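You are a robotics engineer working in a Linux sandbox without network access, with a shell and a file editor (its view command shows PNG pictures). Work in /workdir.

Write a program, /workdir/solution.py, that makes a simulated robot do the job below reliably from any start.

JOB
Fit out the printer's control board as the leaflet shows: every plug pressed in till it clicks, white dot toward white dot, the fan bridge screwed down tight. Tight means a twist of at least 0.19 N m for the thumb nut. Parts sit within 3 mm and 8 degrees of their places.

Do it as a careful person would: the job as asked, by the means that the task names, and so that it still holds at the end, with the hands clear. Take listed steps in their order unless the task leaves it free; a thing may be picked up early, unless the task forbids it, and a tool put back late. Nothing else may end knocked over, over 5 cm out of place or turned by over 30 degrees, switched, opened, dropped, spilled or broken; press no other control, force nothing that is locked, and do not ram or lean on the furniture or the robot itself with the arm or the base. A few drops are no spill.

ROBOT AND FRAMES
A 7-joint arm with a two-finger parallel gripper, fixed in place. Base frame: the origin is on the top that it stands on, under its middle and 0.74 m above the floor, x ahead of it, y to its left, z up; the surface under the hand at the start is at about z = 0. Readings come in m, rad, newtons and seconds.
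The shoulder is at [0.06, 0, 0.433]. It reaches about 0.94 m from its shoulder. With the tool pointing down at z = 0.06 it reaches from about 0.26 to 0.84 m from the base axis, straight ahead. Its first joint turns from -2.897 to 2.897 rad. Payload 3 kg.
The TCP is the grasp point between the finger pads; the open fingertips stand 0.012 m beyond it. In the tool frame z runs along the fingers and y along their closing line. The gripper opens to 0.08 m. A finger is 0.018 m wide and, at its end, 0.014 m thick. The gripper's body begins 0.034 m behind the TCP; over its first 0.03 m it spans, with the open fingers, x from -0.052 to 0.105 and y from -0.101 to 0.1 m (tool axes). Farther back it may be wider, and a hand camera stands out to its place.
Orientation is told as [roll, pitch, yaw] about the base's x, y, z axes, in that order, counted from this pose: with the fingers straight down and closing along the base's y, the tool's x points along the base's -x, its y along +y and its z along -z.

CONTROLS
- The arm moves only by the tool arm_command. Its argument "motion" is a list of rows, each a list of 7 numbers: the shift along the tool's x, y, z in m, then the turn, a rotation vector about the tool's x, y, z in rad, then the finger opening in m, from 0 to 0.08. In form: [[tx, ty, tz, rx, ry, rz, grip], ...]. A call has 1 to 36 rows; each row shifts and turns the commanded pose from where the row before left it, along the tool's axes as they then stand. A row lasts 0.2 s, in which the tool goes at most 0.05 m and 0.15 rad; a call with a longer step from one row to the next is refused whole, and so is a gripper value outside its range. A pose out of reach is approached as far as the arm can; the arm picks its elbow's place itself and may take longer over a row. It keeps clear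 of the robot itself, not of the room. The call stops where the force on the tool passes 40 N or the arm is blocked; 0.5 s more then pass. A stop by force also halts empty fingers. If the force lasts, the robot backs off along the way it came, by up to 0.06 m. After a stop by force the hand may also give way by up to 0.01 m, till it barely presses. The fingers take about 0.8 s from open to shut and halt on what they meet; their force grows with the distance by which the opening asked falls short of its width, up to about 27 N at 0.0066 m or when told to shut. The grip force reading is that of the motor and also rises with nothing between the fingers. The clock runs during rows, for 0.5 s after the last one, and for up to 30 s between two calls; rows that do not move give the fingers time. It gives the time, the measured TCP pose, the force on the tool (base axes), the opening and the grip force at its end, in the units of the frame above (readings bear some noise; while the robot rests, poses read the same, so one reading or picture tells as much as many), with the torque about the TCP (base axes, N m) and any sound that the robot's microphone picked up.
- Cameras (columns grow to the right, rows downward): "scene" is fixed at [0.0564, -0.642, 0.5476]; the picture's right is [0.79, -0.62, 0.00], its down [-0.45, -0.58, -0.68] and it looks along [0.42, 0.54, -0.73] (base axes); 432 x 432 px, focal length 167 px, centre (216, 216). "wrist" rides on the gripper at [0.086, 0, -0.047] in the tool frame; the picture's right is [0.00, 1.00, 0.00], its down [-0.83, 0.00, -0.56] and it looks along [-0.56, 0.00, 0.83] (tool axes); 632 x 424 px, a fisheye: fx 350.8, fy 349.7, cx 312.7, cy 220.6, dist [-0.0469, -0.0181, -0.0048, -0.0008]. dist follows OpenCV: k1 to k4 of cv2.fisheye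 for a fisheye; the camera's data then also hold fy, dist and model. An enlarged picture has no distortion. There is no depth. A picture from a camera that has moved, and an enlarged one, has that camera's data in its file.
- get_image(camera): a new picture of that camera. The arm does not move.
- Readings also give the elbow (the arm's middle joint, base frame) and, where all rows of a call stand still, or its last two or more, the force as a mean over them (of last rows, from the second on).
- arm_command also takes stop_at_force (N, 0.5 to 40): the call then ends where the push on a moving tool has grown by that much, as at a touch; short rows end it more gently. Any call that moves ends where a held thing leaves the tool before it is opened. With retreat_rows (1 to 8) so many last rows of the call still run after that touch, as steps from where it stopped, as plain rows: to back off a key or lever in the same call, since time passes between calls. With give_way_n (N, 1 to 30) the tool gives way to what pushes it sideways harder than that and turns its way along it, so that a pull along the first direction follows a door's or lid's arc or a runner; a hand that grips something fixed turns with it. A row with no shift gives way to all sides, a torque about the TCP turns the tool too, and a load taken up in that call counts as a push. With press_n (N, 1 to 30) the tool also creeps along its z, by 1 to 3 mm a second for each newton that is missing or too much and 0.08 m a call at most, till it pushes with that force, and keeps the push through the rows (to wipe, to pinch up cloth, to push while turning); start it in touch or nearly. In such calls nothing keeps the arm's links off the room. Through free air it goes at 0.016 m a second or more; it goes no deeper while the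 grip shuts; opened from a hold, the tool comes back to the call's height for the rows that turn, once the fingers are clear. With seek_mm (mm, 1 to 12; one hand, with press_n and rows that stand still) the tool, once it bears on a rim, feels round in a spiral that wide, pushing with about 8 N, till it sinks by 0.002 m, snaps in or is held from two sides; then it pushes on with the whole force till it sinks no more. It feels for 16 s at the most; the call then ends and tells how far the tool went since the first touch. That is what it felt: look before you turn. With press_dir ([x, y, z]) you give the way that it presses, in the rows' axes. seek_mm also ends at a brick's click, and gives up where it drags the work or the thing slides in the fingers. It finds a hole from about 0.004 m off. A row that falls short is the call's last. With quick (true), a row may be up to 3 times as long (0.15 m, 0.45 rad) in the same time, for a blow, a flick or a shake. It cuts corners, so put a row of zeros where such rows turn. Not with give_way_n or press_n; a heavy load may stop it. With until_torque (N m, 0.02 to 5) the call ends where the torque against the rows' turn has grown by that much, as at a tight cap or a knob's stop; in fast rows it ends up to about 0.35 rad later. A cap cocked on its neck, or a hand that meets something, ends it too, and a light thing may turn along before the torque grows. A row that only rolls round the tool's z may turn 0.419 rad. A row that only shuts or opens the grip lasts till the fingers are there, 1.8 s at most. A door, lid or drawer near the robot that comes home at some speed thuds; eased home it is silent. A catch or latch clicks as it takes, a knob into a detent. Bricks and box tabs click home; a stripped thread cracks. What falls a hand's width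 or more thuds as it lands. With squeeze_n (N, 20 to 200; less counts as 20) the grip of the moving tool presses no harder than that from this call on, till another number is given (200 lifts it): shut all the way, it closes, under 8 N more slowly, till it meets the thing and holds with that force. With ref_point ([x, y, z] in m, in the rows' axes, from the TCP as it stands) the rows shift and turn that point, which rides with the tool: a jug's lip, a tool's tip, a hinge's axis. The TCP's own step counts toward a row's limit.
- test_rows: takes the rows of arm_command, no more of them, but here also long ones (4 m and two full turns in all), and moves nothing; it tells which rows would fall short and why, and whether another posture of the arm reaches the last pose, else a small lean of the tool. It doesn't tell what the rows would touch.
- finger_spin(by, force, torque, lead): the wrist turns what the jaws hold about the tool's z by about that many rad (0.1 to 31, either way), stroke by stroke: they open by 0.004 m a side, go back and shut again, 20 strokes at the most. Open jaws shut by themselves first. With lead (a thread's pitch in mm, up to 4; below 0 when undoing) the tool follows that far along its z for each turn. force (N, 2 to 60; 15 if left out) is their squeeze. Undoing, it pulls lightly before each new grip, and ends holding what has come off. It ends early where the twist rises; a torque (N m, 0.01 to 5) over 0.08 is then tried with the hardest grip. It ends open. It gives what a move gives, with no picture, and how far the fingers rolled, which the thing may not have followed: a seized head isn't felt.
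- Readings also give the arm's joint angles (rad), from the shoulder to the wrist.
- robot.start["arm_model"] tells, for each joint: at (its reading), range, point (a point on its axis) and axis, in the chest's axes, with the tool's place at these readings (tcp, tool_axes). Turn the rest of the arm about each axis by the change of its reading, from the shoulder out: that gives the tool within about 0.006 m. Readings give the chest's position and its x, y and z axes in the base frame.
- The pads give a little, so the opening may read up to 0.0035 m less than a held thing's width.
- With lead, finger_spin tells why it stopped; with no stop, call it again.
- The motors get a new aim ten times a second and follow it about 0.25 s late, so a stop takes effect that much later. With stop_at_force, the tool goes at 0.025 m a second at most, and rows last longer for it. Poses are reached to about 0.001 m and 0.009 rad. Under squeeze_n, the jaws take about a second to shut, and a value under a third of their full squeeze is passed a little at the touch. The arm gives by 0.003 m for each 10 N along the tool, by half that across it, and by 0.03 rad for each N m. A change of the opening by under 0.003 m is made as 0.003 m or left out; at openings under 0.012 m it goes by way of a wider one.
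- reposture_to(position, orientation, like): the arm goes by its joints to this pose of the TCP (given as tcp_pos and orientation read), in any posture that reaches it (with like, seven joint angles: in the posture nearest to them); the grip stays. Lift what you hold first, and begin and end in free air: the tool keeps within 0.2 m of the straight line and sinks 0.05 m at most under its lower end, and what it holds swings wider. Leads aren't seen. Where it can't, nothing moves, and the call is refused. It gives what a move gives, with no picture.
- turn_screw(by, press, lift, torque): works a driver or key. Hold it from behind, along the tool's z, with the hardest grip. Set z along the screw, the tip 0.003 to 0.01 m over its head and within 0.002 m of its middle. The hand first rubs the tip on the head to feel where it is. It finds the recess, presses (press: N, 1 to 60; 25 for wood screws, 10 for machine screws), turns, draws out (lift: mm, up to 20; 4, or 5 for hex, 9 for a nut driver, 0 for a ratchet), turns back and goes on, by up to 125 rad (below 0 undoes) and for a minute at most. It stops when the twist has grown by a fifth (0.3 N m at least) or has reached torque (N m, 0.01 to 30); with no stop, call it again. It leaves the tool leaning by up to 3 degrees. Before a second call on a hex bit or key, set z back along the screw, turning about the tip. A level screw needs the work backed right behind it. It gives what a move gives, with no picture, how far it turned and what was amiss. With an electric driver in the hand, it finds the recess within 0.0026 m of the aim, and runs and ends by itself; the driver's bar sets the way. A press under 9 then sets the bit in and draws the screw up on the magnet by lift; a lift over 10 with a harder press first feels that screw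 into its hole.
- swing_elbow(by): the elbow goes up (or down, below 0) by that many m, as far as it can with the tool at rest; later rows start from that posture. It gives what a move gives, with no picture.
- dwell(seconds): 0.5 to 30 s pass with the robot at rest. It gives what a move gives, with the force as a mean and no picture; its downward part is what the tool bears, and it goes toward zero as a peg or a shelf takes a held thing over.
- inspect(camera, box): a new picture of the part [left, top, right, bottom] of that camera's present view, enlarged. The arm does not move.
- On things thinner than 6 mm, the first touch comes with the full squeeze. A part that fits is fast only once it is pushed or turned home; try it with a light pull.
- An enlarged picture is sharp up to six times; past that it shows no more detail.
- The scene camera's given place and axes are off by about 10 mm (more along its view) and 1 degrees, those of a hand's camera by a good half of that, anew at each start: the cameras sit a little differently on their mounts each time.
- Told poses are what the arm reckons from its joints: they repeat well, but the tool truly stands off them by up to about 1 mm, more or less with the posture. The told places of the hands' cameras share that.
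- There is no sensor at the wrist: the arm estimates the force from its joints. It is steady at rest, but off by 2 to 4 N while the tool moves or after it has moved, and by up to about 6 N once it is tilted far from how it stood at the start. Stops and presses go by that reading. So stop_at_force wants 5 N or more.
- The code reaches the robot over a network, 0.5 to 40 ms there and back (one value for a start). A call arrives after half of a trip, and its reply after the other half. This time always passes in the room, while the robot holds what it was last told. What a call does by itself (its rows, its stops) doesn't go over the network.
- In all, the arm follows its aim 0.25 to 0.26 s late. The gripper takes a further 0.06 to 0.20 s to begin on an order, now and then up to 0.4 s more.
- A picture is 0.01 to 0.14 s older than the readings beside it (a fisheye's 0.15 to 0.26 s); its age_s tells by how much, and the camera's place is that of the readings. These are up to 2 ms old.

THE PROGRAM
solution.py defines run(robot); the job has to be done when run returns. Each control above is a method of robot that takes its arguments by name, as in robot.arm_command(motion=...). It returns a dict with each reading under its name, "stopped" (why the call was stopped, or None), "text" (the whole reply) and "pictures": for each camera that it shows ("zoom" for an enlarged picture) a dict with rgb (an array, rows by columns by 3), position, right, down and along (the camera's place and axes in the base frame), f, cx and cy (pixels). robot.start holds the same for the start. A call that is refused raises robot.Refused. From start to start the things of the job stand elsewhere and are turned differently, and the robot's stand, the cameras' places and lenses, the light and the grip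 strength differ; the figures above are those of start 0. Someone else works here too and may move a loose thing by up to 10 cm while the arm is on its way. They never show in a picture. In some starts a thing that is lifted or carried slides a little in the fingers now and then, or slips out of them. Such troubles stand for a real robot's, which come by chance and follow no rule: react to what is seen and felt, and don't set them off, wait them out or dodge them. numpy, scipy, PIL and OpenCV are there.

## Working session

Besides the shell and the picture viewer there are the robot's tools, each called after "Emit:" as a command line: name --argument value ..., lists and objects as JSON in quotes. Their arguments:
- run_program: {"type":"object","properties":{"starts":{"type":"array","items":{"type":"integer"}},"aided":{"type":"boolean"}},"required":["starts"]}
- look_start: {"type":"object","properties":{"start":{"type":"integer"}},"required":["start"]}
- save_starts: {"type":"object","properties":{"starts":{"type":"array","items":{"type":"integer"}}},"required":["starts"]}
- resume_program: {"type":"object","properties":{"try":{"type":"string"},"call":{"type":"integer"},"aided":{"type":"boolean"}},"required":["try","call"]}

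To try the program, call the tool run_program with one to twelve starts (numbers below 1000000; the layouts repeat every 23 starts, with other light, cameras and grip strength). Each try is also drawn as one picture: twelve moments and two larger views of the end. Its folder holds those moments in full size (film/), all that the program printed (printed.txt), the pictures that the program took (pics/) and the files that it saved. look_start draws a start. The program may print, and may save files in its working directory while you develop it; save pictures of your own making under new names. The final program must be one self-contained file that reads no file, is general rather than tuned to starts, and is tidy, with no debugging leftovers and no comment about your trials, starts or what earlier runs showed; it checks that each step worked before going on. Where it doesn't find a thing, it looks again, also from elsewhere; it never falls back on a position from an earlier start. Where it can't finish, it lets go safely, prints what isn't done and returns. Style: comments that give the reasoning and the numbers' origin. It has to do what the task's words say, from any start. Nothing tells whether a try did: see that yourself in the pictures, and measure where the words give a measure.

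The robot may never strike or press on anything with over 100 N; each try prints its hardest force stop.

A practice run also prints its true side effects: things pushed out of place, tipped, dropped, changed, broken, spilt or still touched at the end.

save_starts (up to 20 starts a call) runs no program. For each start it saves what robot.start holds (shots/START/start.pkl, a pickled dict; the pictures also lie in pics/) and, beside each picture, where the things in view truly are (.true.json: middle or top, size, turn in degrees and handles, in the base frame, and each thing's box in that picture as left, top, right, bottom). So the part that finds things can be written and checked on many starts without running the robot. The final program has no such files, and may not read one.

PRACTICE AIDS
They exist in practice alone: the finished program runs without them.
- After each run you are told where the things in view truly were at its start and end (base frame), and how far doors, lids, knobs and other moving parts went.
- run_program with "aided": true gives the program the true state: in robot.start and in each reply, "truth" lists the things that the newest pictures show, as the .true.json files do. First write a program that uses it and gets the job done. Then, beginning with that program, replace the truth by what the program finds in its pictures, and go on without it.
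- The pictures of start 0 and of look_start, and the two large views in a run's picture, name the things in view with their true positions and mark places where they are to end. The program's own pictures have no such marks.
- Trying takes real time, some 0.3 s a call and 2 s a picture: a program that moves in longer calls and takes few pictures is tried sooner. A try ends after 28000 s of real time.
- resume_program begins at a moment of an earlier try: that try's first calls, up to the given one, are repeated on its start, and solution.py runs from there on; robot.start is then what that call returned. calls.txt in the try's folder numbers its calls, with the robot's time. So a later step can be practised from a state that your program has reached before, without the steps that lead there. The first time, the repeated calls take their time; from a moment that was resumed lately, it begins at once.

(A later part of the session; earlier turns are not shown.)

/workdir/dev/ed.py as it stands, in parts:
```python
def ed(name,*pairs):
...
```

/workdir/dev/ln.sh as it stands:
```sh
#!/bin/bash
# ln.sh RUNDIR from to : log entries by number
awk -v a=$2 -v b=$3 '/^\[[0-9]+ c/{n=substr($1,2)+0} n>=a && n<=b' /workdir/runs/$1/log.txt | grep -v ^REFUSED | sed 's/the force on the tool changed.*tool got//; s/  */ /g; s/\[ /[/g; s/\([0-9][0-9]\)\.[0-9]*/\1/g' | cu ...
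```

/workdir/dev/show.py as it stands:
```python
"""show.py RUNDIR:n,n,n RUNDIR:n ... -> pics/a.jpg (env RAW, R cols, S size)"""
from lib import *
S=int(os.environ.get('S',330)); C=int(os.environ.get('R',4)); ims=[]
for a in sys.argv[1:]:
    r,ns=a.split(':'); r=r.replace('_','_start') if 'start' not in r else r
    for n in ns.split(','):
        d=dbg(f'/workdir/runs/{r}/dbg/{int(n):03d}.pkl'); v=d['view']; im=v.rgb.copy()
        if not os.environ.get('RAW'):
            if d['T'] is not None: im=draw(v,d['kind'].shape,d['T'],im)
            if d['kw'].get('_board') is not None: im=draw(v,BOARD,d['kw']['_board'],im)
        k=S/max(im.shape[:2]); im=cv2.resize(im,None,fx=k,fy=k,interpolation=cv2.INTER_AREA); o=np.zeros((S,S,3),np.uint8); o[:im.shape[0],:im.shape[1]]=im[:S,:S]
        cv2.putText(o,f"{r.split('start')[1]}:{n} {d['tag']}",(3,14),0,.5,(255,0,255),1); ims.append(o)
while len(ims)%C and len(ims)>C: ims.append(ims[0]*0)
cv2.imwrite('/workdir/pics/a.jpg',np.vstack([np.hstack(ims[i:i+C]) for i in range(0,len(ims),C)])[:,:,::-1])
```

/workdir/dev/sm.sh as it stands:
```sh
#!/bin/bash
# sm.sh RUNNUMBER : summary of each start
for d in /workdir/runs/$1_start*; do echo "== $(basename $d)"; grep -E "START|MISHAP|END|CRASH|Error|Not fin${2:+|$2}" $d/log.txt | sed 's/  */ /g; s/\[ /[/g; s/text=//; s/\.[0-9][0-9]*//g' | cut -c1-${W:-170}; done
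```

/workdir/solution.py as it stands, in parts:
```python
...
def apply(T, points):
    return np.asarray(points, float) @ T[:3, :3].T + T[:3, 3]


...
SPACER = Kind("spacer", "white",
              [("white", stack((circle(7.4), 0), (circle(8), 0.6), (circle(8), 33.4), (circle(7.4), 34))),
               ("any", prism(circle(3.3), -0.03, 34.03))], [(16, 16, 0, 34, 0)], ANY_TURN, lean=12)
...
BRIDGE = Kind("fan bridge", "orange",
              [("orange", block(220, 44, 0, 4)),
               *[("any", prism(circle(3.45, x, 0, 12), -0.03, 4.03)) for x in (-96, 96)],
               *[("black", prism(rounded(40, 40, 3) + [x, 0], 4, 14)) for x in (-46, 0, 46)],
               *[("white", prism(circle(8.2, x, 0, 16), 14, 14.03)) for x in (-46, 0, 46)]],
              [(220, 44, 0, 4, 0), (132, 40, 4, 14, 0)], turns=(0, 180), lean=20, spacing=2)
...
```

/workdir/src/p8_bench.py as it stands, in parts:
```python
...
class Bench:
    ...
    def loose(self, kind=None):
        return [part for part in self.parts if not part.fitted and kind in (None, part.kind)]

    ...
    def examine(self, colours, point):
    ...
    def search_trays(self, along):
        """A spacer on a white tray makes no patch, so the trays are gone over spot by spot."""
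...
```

```bash
cd /workdir && cp dev/final_v3.py solution.py; W=120 dev/sm.sh 054 FAILED | sed 's/; the commanded pose is now the measured one//; s/MISHAP //; s/ t=[0-9]*//; s/the held thing //' | grep -v START
```

```text
== 054_start126
[69 c100] the fingers missed the blue driver at=[307 -108 25]
[161 c268] stopped in row 19: left the tool at=[281 -3
[226 c393] TEST green plug over board at=[492 -74 87. ]
[242 c428] left the tool at=[440. 81 86]
[282 c511] TEST green plug over board at=[589 -131. 87]
[330 c605] TEST red fuse over board at=[403 -133 87. ]
[393 c728] left the tool at=[475 65 149]
[399 c738] the relay isn't where it was at=[322 -292 97]
[473 c877] TEST spacer over tray at=[672 -457 96]
[481 c890] stopped in row 4: left the tool at=[514 -37
[529 c986] TEST spacer over bridge at=[382 -371. 96]
[562 c1040] TEST fan bridge over board at=[534 -164 86]
[624 c1124] the fan bridge is nowhere to be seen at=[649 -62 153]
[685 c1205] the fan bridge is nowhere to be seen at=[648 -62 153]
[745 c1285] the fan bridge is nowhere to be seen at=[649 -62 153]
FAILED STEP fan bridge the fan bridge is nowhere to be seen
Not finished, as the fan bridge is nowhere to be seen. Not fitted: fan bridge, thumb nut, thumb nut
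END done 15 real 1640 cpu 149 calls 1291
== 054_start131
[96 c154] TEST blue driver over board at=[571 140 91]
[148 c242] the blue driver is nowhere to be seen at=[602. -52 153]
[175 c289] the blue driver is nowhere to be seen at=[602 -53 152]
[205 c339] the blue driver is nowhere to be seen at=[601 -52 152]
FAILED STEP blue driver the blue driver is nowhere to be seen
[277 c483] TEST green plug over board at=[411 52 87]
[398 c708] left the tool at=[386. 246 91]
[471 c829] left the tool at=[439 -22 110]
[525 c912] TEST spacer over tray at=[302 -96 96]
[536 c935] left the tool at=[386 234 100]
[567 c985] stopped in row 6: left the tool at=[427 189
[602 c1040] the yellow fuse isn't where it was at=[722 37 83]
[621 c1086] TEST thumb nut over board at=[459 20 85]
[628 c1097] the thumb nut isn't where it was at=[439. 27 86]
[639 c1118] stopped in row 5: left the tool at=[438 27
[683 c1184] the thumb nut is nowhere to be seen at=[602 -51 152]
[731 c1270] left the tool at=[471 260 84]
[769 c1339] the board isn't where it was at=[587 114 75]
[799 c1378] the board isn't where it was at=[587 114 77. ]
[825 c1412] the board isn't where it was at=[588. 114 75]
[852 c1446] the board isn't where it was at=[587 114 76]
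[877 c1478] the board isn't where it was at=[588 114 76]
[905 c1513] the board isn't where it was at=[587 114 75]
[932 c1547] the board isn't where it was at=[587 113 76]
[961 c1583] the board isn't where it was at=[587 114 76]
[991 c1620] the board isn't where it was at=[587 113 75]
FAILED STEP thumb nut the board isn't where it was
Not finished, as the board isn't where it was. Not fitted: thumb nut, thumb nut
END done 16 real 2211 cpu 215 calls 1635
== 054_start137
[198 c346] TEST green plug over board at=[471 165 87]
[350 c626] TEST relay over board at=[600 229 88]
[377 c676] TEST wireless module over tray at=[824 83 104]
[411 c730] the wireless module is nowhere to be seen at=[509 276 153. ]
[445 c783] the wireless module is nowhere to be seen at=[509 275 152]
[481 c838] the wireless module is nowhere to be seen at=[508 276 152]
FAILED STEP wireless module the wireless module is nowhere to be seen
[505 c880] TEST spacer over board at=[532 182 95]
[564 c969] TEST spacer over tray at=[297. 140 97]
[635 c1109] TEST thumb nut over board at=[563 157 86]
END done 18 real 1681 cpu 113 calls 1194
== 054_start145
[104 c165] something is in the way of the blue driver at=[97 -508 24. ]
[214 c374] TEST green plug over board at=[227 -347 87]
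[321 c565] TEST yellow fuse over bridge at=[61 -391 91]
[381 c680] TEST wireless module over bridge at=[-28 -392 101]
[443 c788] TEST spacer over board at=[227 -345. 96]
[499 c887] TEST spacer over bridge at=[71 -391 96. ]
[546 c967] TEST thumb nut over board at=[188 -419 85]
[579 c1064] TEST thumb nut over tray at=[226 -202 85]
END done 18 real 1674 cpu 115 calls 1128
```

```bash
cd /workdir
W=200 dev/ln.sh 054_start137 377 411 | grep -E "scan|examine (wire|blue)" | sed "s/'white [^']*',\? *//g" | cut -c1-130; W=200 dev/ln.sh 054_start126 562 600 | grep -E "\] bridge" | cut -c1-120 | head -9;  W=200 dev/ln.sh 054_start131 621 645 | grep -v "scan\|board" | cut -c1-140
```

```text
[378 c680] scan blobs=[]
[381 c685] scan blobs=['green [477 137] 127', 'green [541 137] 725', ]
[384 c689] scan blobs=[]
[387 c693] scan blobs=['black [182 130] 300']
[388 c694] examine blue driver ratings=[-1.]
[389 c696] scan blobs=['black [131 630] 648']
[390 c697] examine blue driver ratings=[-1.]
[391 c700] scan blobs=[]
[393 c703] scan blobs=[]
[395 c707] scan blobs=[]
[396 c709] scan blobs=[]
[397 c711] scan blobs=['black [307 133] 178']
[399 c713] examine blue driver ratings=[-1.]
[400 c715] scan blobs=['black [181 129] 414', 'black [180 203] 127']
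[401 c716] examine blue driver ratings=[-1.]
[402 c717] examine blue driver ratings=[-1.]
[403 c719] scan blobs=[]
[406 c724] scan blobs=[]
[407 c726] scan blobs=[]
[410 c730] scan blobs=[]
[565 c1047] bridge fan bridge [527 -175 28] up [0.01 0.02 1. ] ratings=[1.]
[566 c1048] bridge fan bridge [525 -172 41] up [0.02 -0.05 1. ] ratings=[0.94]
[567 c1049] bridge fan bridge [524 -173 47] up [0.06 0.05 1. ] ratings=[0.77]
[571 c1056] bridge fan bridge [528 -175 28] up [0. -0.02 1. ] ratings=[0.94]
[572 c1057] bridge fan bridge [525 -174 39 ] up [0.01 -0.01 1. ] ratings=[0.79]
[573 c1058] bridge fan bridge [518 -168 51] up [-0.09 0.05 0.99] ratings=[0.67]
[577 c1063] bridge fan bridge [539 -169 13] up [-0.02 -0.07 1. ] ratings=[0.77]
[578 c1064] bridge fan bridge [517 -176 41] up [-0.06 0.05 1. ] ratings=[0.7]
[579 c1065] bridge fan bridge [508 -189 61] up [-0.08 0.1 0.99] ratings=[0.56]
[624 c1092] examine thumb nut [438 27 22] up [-0.01 -0.12 -0.99] ratings=[1.23]
[625 c1094] inplace thumb nut [584 115 54] up [-0.03 0.03 1. ] ratings=[0.14] off=[-2.62 1.45 -6.53]
[626 c1094] plan thumb nut purpose=lay cost=17 lean=21 width=24 opening=40 tcp=[-1.23 0. -3.78] up=[-0.39 -0.08 -0.92] d=[195 44]
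[627 c1097] refit thumb nut [438 26 16] up [-0.01 -0.11 -0.99] ratings=[0.89 0.94] dot=0 change=[0.49 -1.43 -4.39 1.41 -10 -88] settle=1.32
[628 c1097] MISHAP text=the thumb nut isn't where it was at=[439 27 86] t=1484
[631 c1103] examine thumb nut [438 27 23] up [-0.08 0.09 -0.99] ratings=[1.24]
[632 c1105] inplace thumb nut [584 115 54] up [-0.05 0.02 1. ] ratings=[0.15] off=[-2.92 1.66 -6.64]
[633 c1105] plan thumb nut purpose=lay cost=18 lean=23 width=24 opening=40 tcp=[-2.66 0. -4.24] up=[-0.39 -0.08 -0.92] d=[195 45]
[634 c1109] refit thumb nut [437 27 19] up [0.17 -0.01 -0.99] ratings=[1.1 1.12] dot=0 change=[-0.64 0.15 -2.68 -3.02 -0.52 1.17] settle=-0.
[635 c1109] plan thumb nut purpose=shift cost=19 lean=0 width=25 opening=41 tcp=[1.25 0.21 1.13] up=[0. -0. -1.] d=[36 64 ]
[636 c1111] refit thumb nut [437 27 17] up [-0.04 -0.09 -1. ] ratings=[1. 1.09] dot=0 change=[-0.12 -0.4 -1.04 6.05 -13 -94] settle=0.15
[637 c1111] plan thumb nut purpose=shift cost=19 lean=0 width=25 opening=41 tcp=[0.65 0.11 1.03] up=[-0. -0. -1.] d=[0.63 179]
[638 c1117] grip off=[0.52 -0.09 -0.47] width=24 want=25 force=[-1.1 0.5 0.5] ff=28
[639 c1118] MISHAP text=stopped in row 5: the held thing left the tool; the commanded pose is now the measured one at=[438 27 80] t=1525
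[642 c1125] examine yellow fuse [471 40 19] up [-0.58 -0.75 0.32] ratings=[0.88]
[643 c1127] inplace thumb nut [584 115 54] up [-0.03 0.02 1. ] ratings=[0.14] off=[-2.88 1.65 -6.73]
[645 c1130] examine thumb nut [474 -34 23] up [-0.72 0.66 0.22] ratings=[0.47]
```

```bash
cd /workdir/dev && S=380 R=4 python show.py 054_137:378,391,409 054_126:565 054_131:636,641 2>&1 | tail -1 || true
```

```text
(no output)
```

View /workdir/pics/a.jpg

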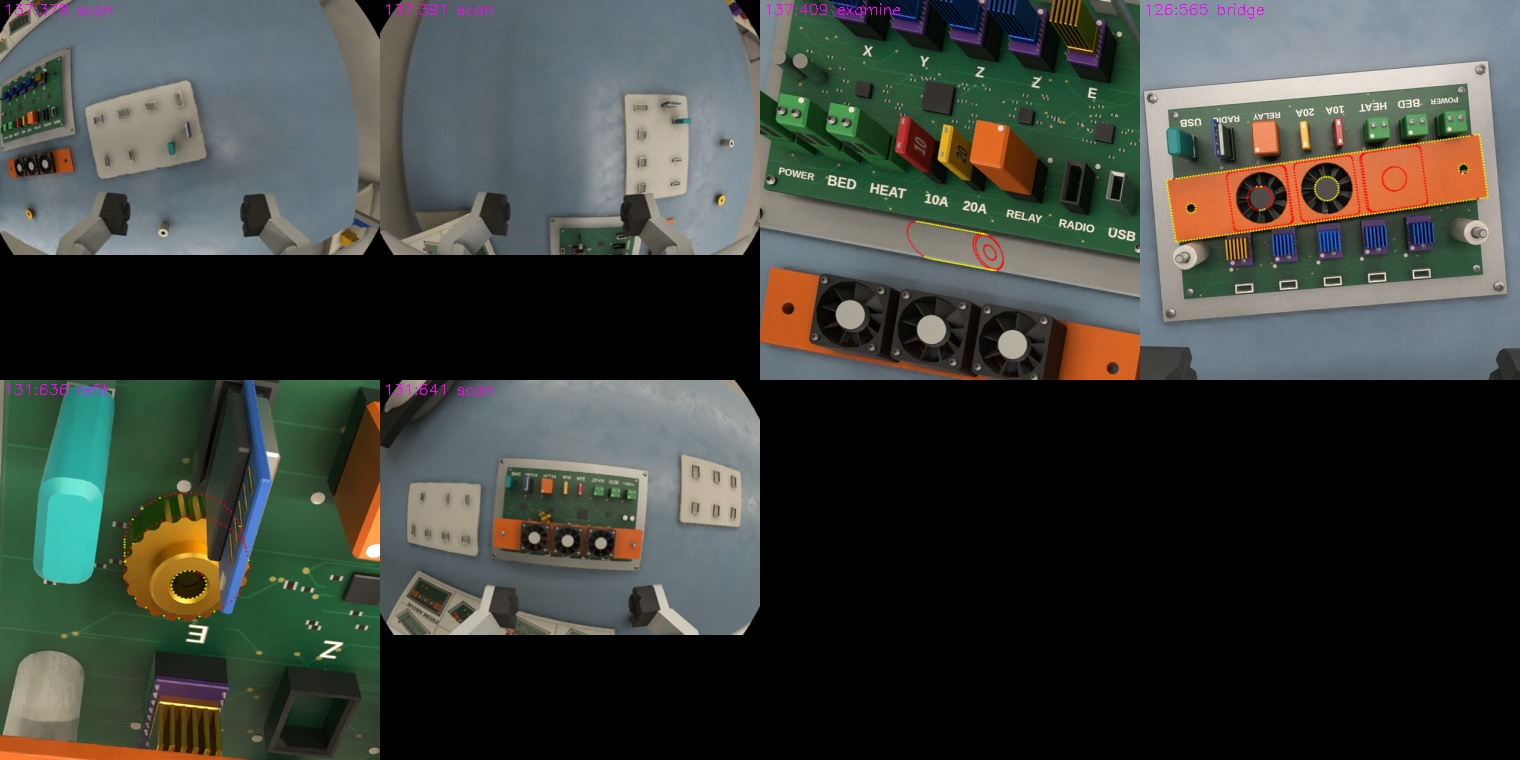

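```bash
cd /workdir; W=200 dev/ln.sh 054_start131 645 772 | grep -E "plan|grip|MISH|place thumb|held|set " | cut -c1-135; W=200 dev/ln.sh 054_start131 645 772 | grep -E "\] board" | cut -c1-14 | tr '\n' ' '
```

```text
[683 c1184] MISHAP text=the thumb nut is nowhere to be seen at=[602 -51 152] t=1583
[687 c1191] inplace thumb nut [587 114 61] up [-0.02 -0. 1. ] ratings=[0.26] off=[-0.2 1.14 0.07]
[713 c1227] plan thumb nut purpose=shift cost=19 lean=0 width=23 opening=39 tcp=[4.63 6.61 3.88] up=[-0.21 -0. -0.98] d=[87 46]
[715 c1230] plan thumb nut purpose=shift cost=18 lean=0 width=23 opening=39 tcp=[5.47 3.55 6.5 ] up=[-0.21 0. -0.98] d=[2.58 0.14]
[716 c1233] grip off=[0.3 0.43 0.54] width=13 want=23 force=[1.3 -0.8 0.5] ff=27
[717 c1241] set lean=0 left=11 off=[-0.05 -0.36 7.25] force=[-0.2 -0.1 -0.2]
[718 c1243] plan thumb nut purpose=lay cost=15 lean=0 width=24 opening=40 tcp=[9.7 0. 7. ] up=[0.03 -0. -1. ] d=[3.53 128]
[720 c1247] plan thumb nut purpose=lay cost=15 lean=0 width=24 opening=40 tcp=[9.7 0. 7. ] up=[-0.01 0. -1. ] d=[23 39]
[722 c1249] plan thumb nut purpose=lay cost=15 lean=0 width=24 opening=40 tcp=[9.7 0. 7. ] up=[-0. -0. -1.] d=[0.8 1.3]
[723 c1252] grip off=[0.51 0.03 -0.5 ] width=23 want=24 force=[2.6 0.2 1.7] ff=28
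[724 c1257] held thumb nut [477 260 80] up [1. -0. 0.] ratings=[1.29 1.15 0.94 0.86 0.89 0.81 0.28 0.19 0.73 0.72 0.38 0.08 0.4 0.34] c
[726 c1259] set lean=0 left=0.91 off=[0.42 0.04 0.91] force=[0.8 -0.3 0.2]
[727 c1261] plan thumb nut purpose=stand cost=7.26 lean=2 width=24 opening=40 tcp=[6.52 0. 15] up=[0.81 0. -0.59] d=[10 179]
[729 c1265] plan thumb nut purpose=stand cost=6.94 lean=2 width=24 opening=40 tcp=[6.52 0. 15] up=[0.8 0. -0.6] d=[4.07 0.74]
[730 c1268] grip off=[-0.2 0.23 0.17] width=24 want=24 force=[2. -2.4 1.2] ff=28
[731 c1270] MISHAP text=the held thing left the tool; the commanded pose is now the measured one at=[471 260 84] t=1692
[734 c1277] inplace thumb nut [588 112 61] up [-0.03 -0. 1. ] ratings=[0.22] off=[0.73 -0.66 0.19]
[735 c1277] plan thumb nut purpose=lay cost=13 lean=5 width=24 opening=40 tcp=[3.54 0. -1.65] up=[0.75 0. -0.66] d=[280 52 ]
[737 c1279] plan thumb nut purpose=lay cost=13 lean=8 width=24 opening=40 tcp=[3.57 0. -2.27] up=[0.73 0.01 -0.69] d=[0.65 9.99]
[738 c1282] grip off=[-1.02 -0.02 -0.82] width=23 want=24 force=[-1. -1.4 0.5] ff=28
[739 c1288] held thumb nut [423 343 80] up [0.99 0. -0.14] ratings=[1.39] change=[1.18 0.19 -0.65 0.57 0.27 0.25]
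[741 c1290] set lean=7 left=0.17 off=[-0.52 -0.12 0.17] force=[1.4 0.8 1.1]
[742 c1292] plan thumb nut purpose=stand cost=7.15 lean=2 width=24 opening=40 tcp=[6.52 0. 15] up=[0.81 0. -0.59] d=[16 89]
[744 c1298] plan thumb nut purpose=stand cost=7.65 lean=5 width=24 opening=40 tcp=[4.62 0. 17] up=[-0.57 0. -0.82] d=[17 88]
[746 c1303] plan thumb nut purpose=stand cost=7.27 lean=5 width=24 opening=40 tcp=[5.37 0. 16] up=[0.8 0. -0.61] d=[12 87]
[748 c1308] plan thumb nut purpose=stand cost=6.84 lean=2 width=24 opening=40 tcp=[6.52 0. 15] up=[0.8 0. -0.59] d=[1.21 0.88]
[749 c1311] grip off=[0.07 -0.64 0.69] width=23 want=24 force=[0.1 1.4 -0.1] ff=28
[750 c1315] held thumb nut [452 281 74] up [0.05 -0.01 1. ] ratings=[1.67] change=[-0. 1.04 0.54 -0.23 0.4 0.16]
[752 c1317] set lean=3 left=-0.18 off=[-0.95 -0.91 -0.18] force=[2.8 -1.3 -0.2]
[753 c1319] plan thumb nut purpose=fit cost=1.7 lean=0 width=24 opening=40 tcp=[0. 0. 18] up=[-0. -0. -1.] d=[5.77 33]
[755 c1323] plan thumb nut purpose=fit cost=1.71 lean=0 width=24 opening=40 tcp=[0. 0. 18] up=[0. 0. -1.] d=[0.83 112]
[757 c1326] plan thumb nut purpose=fit cost=1.47 lean=0 width=24 opening=40 tcp=[0. 0. 18] up=[0. 0. -1.] d=[1.11 15]
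[758 c1329] grip off=[0.1 0.24 -0.43] width=23 want=24 force=[-0.4 0.2 0. ] ff=28
[759 c1334] held thumb nut [588 113 74] up [0.01 -0. 1. ] ratings=[1.43] change=[0.07 -0.64 0.62 0.04 0.24 -0. ]
[761 c1337] held thumb nut [587 114 70] up [0. 0. 1.] ratings=[1.47] change=[-0.49 0.25 -0.17 0.04 0.04 0. ]
[763 c1337] place thumb nut [587 113 70] up [0. 0. 1.] score=0.1 board=[0.08 0.25 0.09 0.01 -0.01 0.01]
[765 c1339] held thumb nut [587 114 64] up [0. 0. 1.] ratings=[1.37] change=[-0.16 0.35 0.53 0.01 0.06 0.01]
[767 c1339] place thumb nut [587 113 64] up [0. 0. 1.] score=0.07 board=[-0.31 -0.98 -0.35 -0.03 0.03 -0.02]
[769 c1339] MISHAP text=the board isn't where it was at=[587 114 75] t=1789
[770 c1343] held thumb nut [650 168 72] up [-0. 0. 1.] ratings=[1.4] change=[0.06 -0.13 2.68 0.02 0.11 0. ]
[772 c1345] set lean=0 left=-0.3 off=[0.64 0.16 -0.3 ] force=[1.3 0.6 1.4]
```

```bash
cd /workdir/dev && if grep -q "def search_trays(self, along)" ../src/p8_bench.py; then python - <<'EOF'
from ed import ed
ed('p8','''            if kind is SPACER:
                self.search_trays(along)
''','''            if kind is not BRIDGE:
                self.search_trays(kind, along)
''','''    def search_trays(self, along):
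        """A spacer on a white tray makes no patch, so the trays are gone over spot by spot."""
''','''    def search_trays(self, kind, along):
        """A white or thin part on a white tray makes no patch, so the trays are gone over spot by spot."""
''','''            if self.loose(SPACER):
                return
''','''            if self.loose(kind):
                return
''','self.examine({SPACER.main}, apply(tray','self.examine({kind.main}, apply(tray')
EOF
fi; cd /workdir; python dev/build.py final && python dev/lint.py solution.py; cp solution.py dev/final_v4.py; rm -rf dev/src_v4; cp -r src dev/src_v4; awk 'length>120' solution.py | head -3; sed -n '/    def blobs/,/    def identify/p' solution.py
```

```text
2522 lines
unused {'run'}
score undefined {'views', 'tests', 'frame'}
by_edges undefined {'view', 'kind', 'floor', 'point'}
look_at unused {'camera'}
    def blobs(self, view, wanted):
        """Patches of the parts' colours in a wide picture that no known thing explains: (colour, place, mm2)."""
        trays, free, bridge = view.backdrop["white"], view.open.copy(), False
        for part in sorted(self.parts, key=lambda part: part.kind is BRIDGE):
            shadow = view.shadow(part.kind.shape, part.T, 3) & free
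            free &= ~shadow
            bridge = shadow if part.kind is BRIDGE else bridge
        ground = (view.masks["table"] | trays | view.shadow(PCB, self.board)).astype(np.float32)
        # Things on the floor or on a shelf aren't surrounded by the table.
        on_table = cv2.blur(ground * free, (61, 61)) > 0.4 * cv2.blur(free.astype(np.float32), (61, 61))
        masks, found = dict(view.masks), []
        for colour, bench, least in (("green", view.backdrop.get("green", trays), 3), ("white", trays, 4),
                                     ("black", view.shadow(PLATE, self.board, 4), 4)):
            mask = (masks[colour] & ~bench).astype(np.uint8)
            masks[colour] = cv2.morphologyEx(mask, cv2.MORPH_OPEN, np.ones((least, least)))
        for colour in [*dict.fromkeys(kind.main for kind in KINDS), "black"]:
            mask = cv2.morphologyEx(masks[colour].astype(np.uint8), cv2.MORPH_CLOSE, np.ones((3, 3)))
            lost = wanted is not None and colour == wanted.main != BRIDGE.main      # it may lie on the bridge
            _, _, stats, centres = cv2.connectedComponentsWithStats(mask * (free | bridge & lost))
            for pixels, centre in zip(stats[1:, cv2.CC_STAT_AREA], centres[1:]):
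                point = view.on_level(centre, 12)
                point = view.on_level(centre, 9 + self.floor_at(point))
                distance = norm(point - view.eye)
                area = pixels * (distance / view.f[0]) ** 2
                least, most = (110, 900) if colour in ("white", "black") else (30, 9000)
                if (pixels > 8 and least < area < most and distance < 1.6 * view.eye[2] and norm(point[:2]) < 1050
                        and on_table[int(centre[1]), int(centre[0])]):
                    found.append((colour, point, area))
        return found

    def loose(self, kind=None):
        return [part for part in self.parts if not part.fitted and kind in (None, part.kind)]

    def missing(self, kind):
        return sum(part.kind is kind for part in self.parts) < sum(step[0] is kind for step in STEPS)

    def scan(self, wide, wanted=None):
        """Bring the list of loose parts up to date from a wide picture, with a close-up of each new patch.

        With a kind `wanted`, any patch at all is tried for that kind.
        """
        self.note_bare_table(wide)
        for part in self.loose():
            place = wide.shadow(part.kind.shape, part.T, 1)
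            if wide.shows(ball(part.middle, part.kind.radius), 20).all() and wide.open[place].all():
                if wide.masks["table"][place].mean() > 0.8:
                    self.parts.remove(part)
        known = list(self.parts)
        self.examine_pockets(wide)
        blobs = sorted(self.blobs(wide, wanted), key=lambda blob: not wanted or blob[0] != wanted.main)
        for colour, point, area in blobs:
            if any(gap(part.boxes, box(point, point)[None]) < 8 for part in self.parts if part not in known):
                continue
            if wanted and self.missing(wanted) and not self.on_board(point) and wanted is not BRIDGE:
                self.examine({colour, wanted.main}, point)
            elif colour == "orange" and area > 800 and self.examine_bridge(wide, point):
                continue
            elif colour != "black" and (colour != "white" or self.missing(SPACER)):
                self.examine({colour}, point)

    def identify(self, colours, view, point):
```

```bash
cd /workdir && cmp solution.py dev/final_v4.py && echo same && ls runs | tail -8
```

```text
same
053_start126
053_start131
053_start137
053_start142
054_start126
054_start131
054_start137
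054_start145
```

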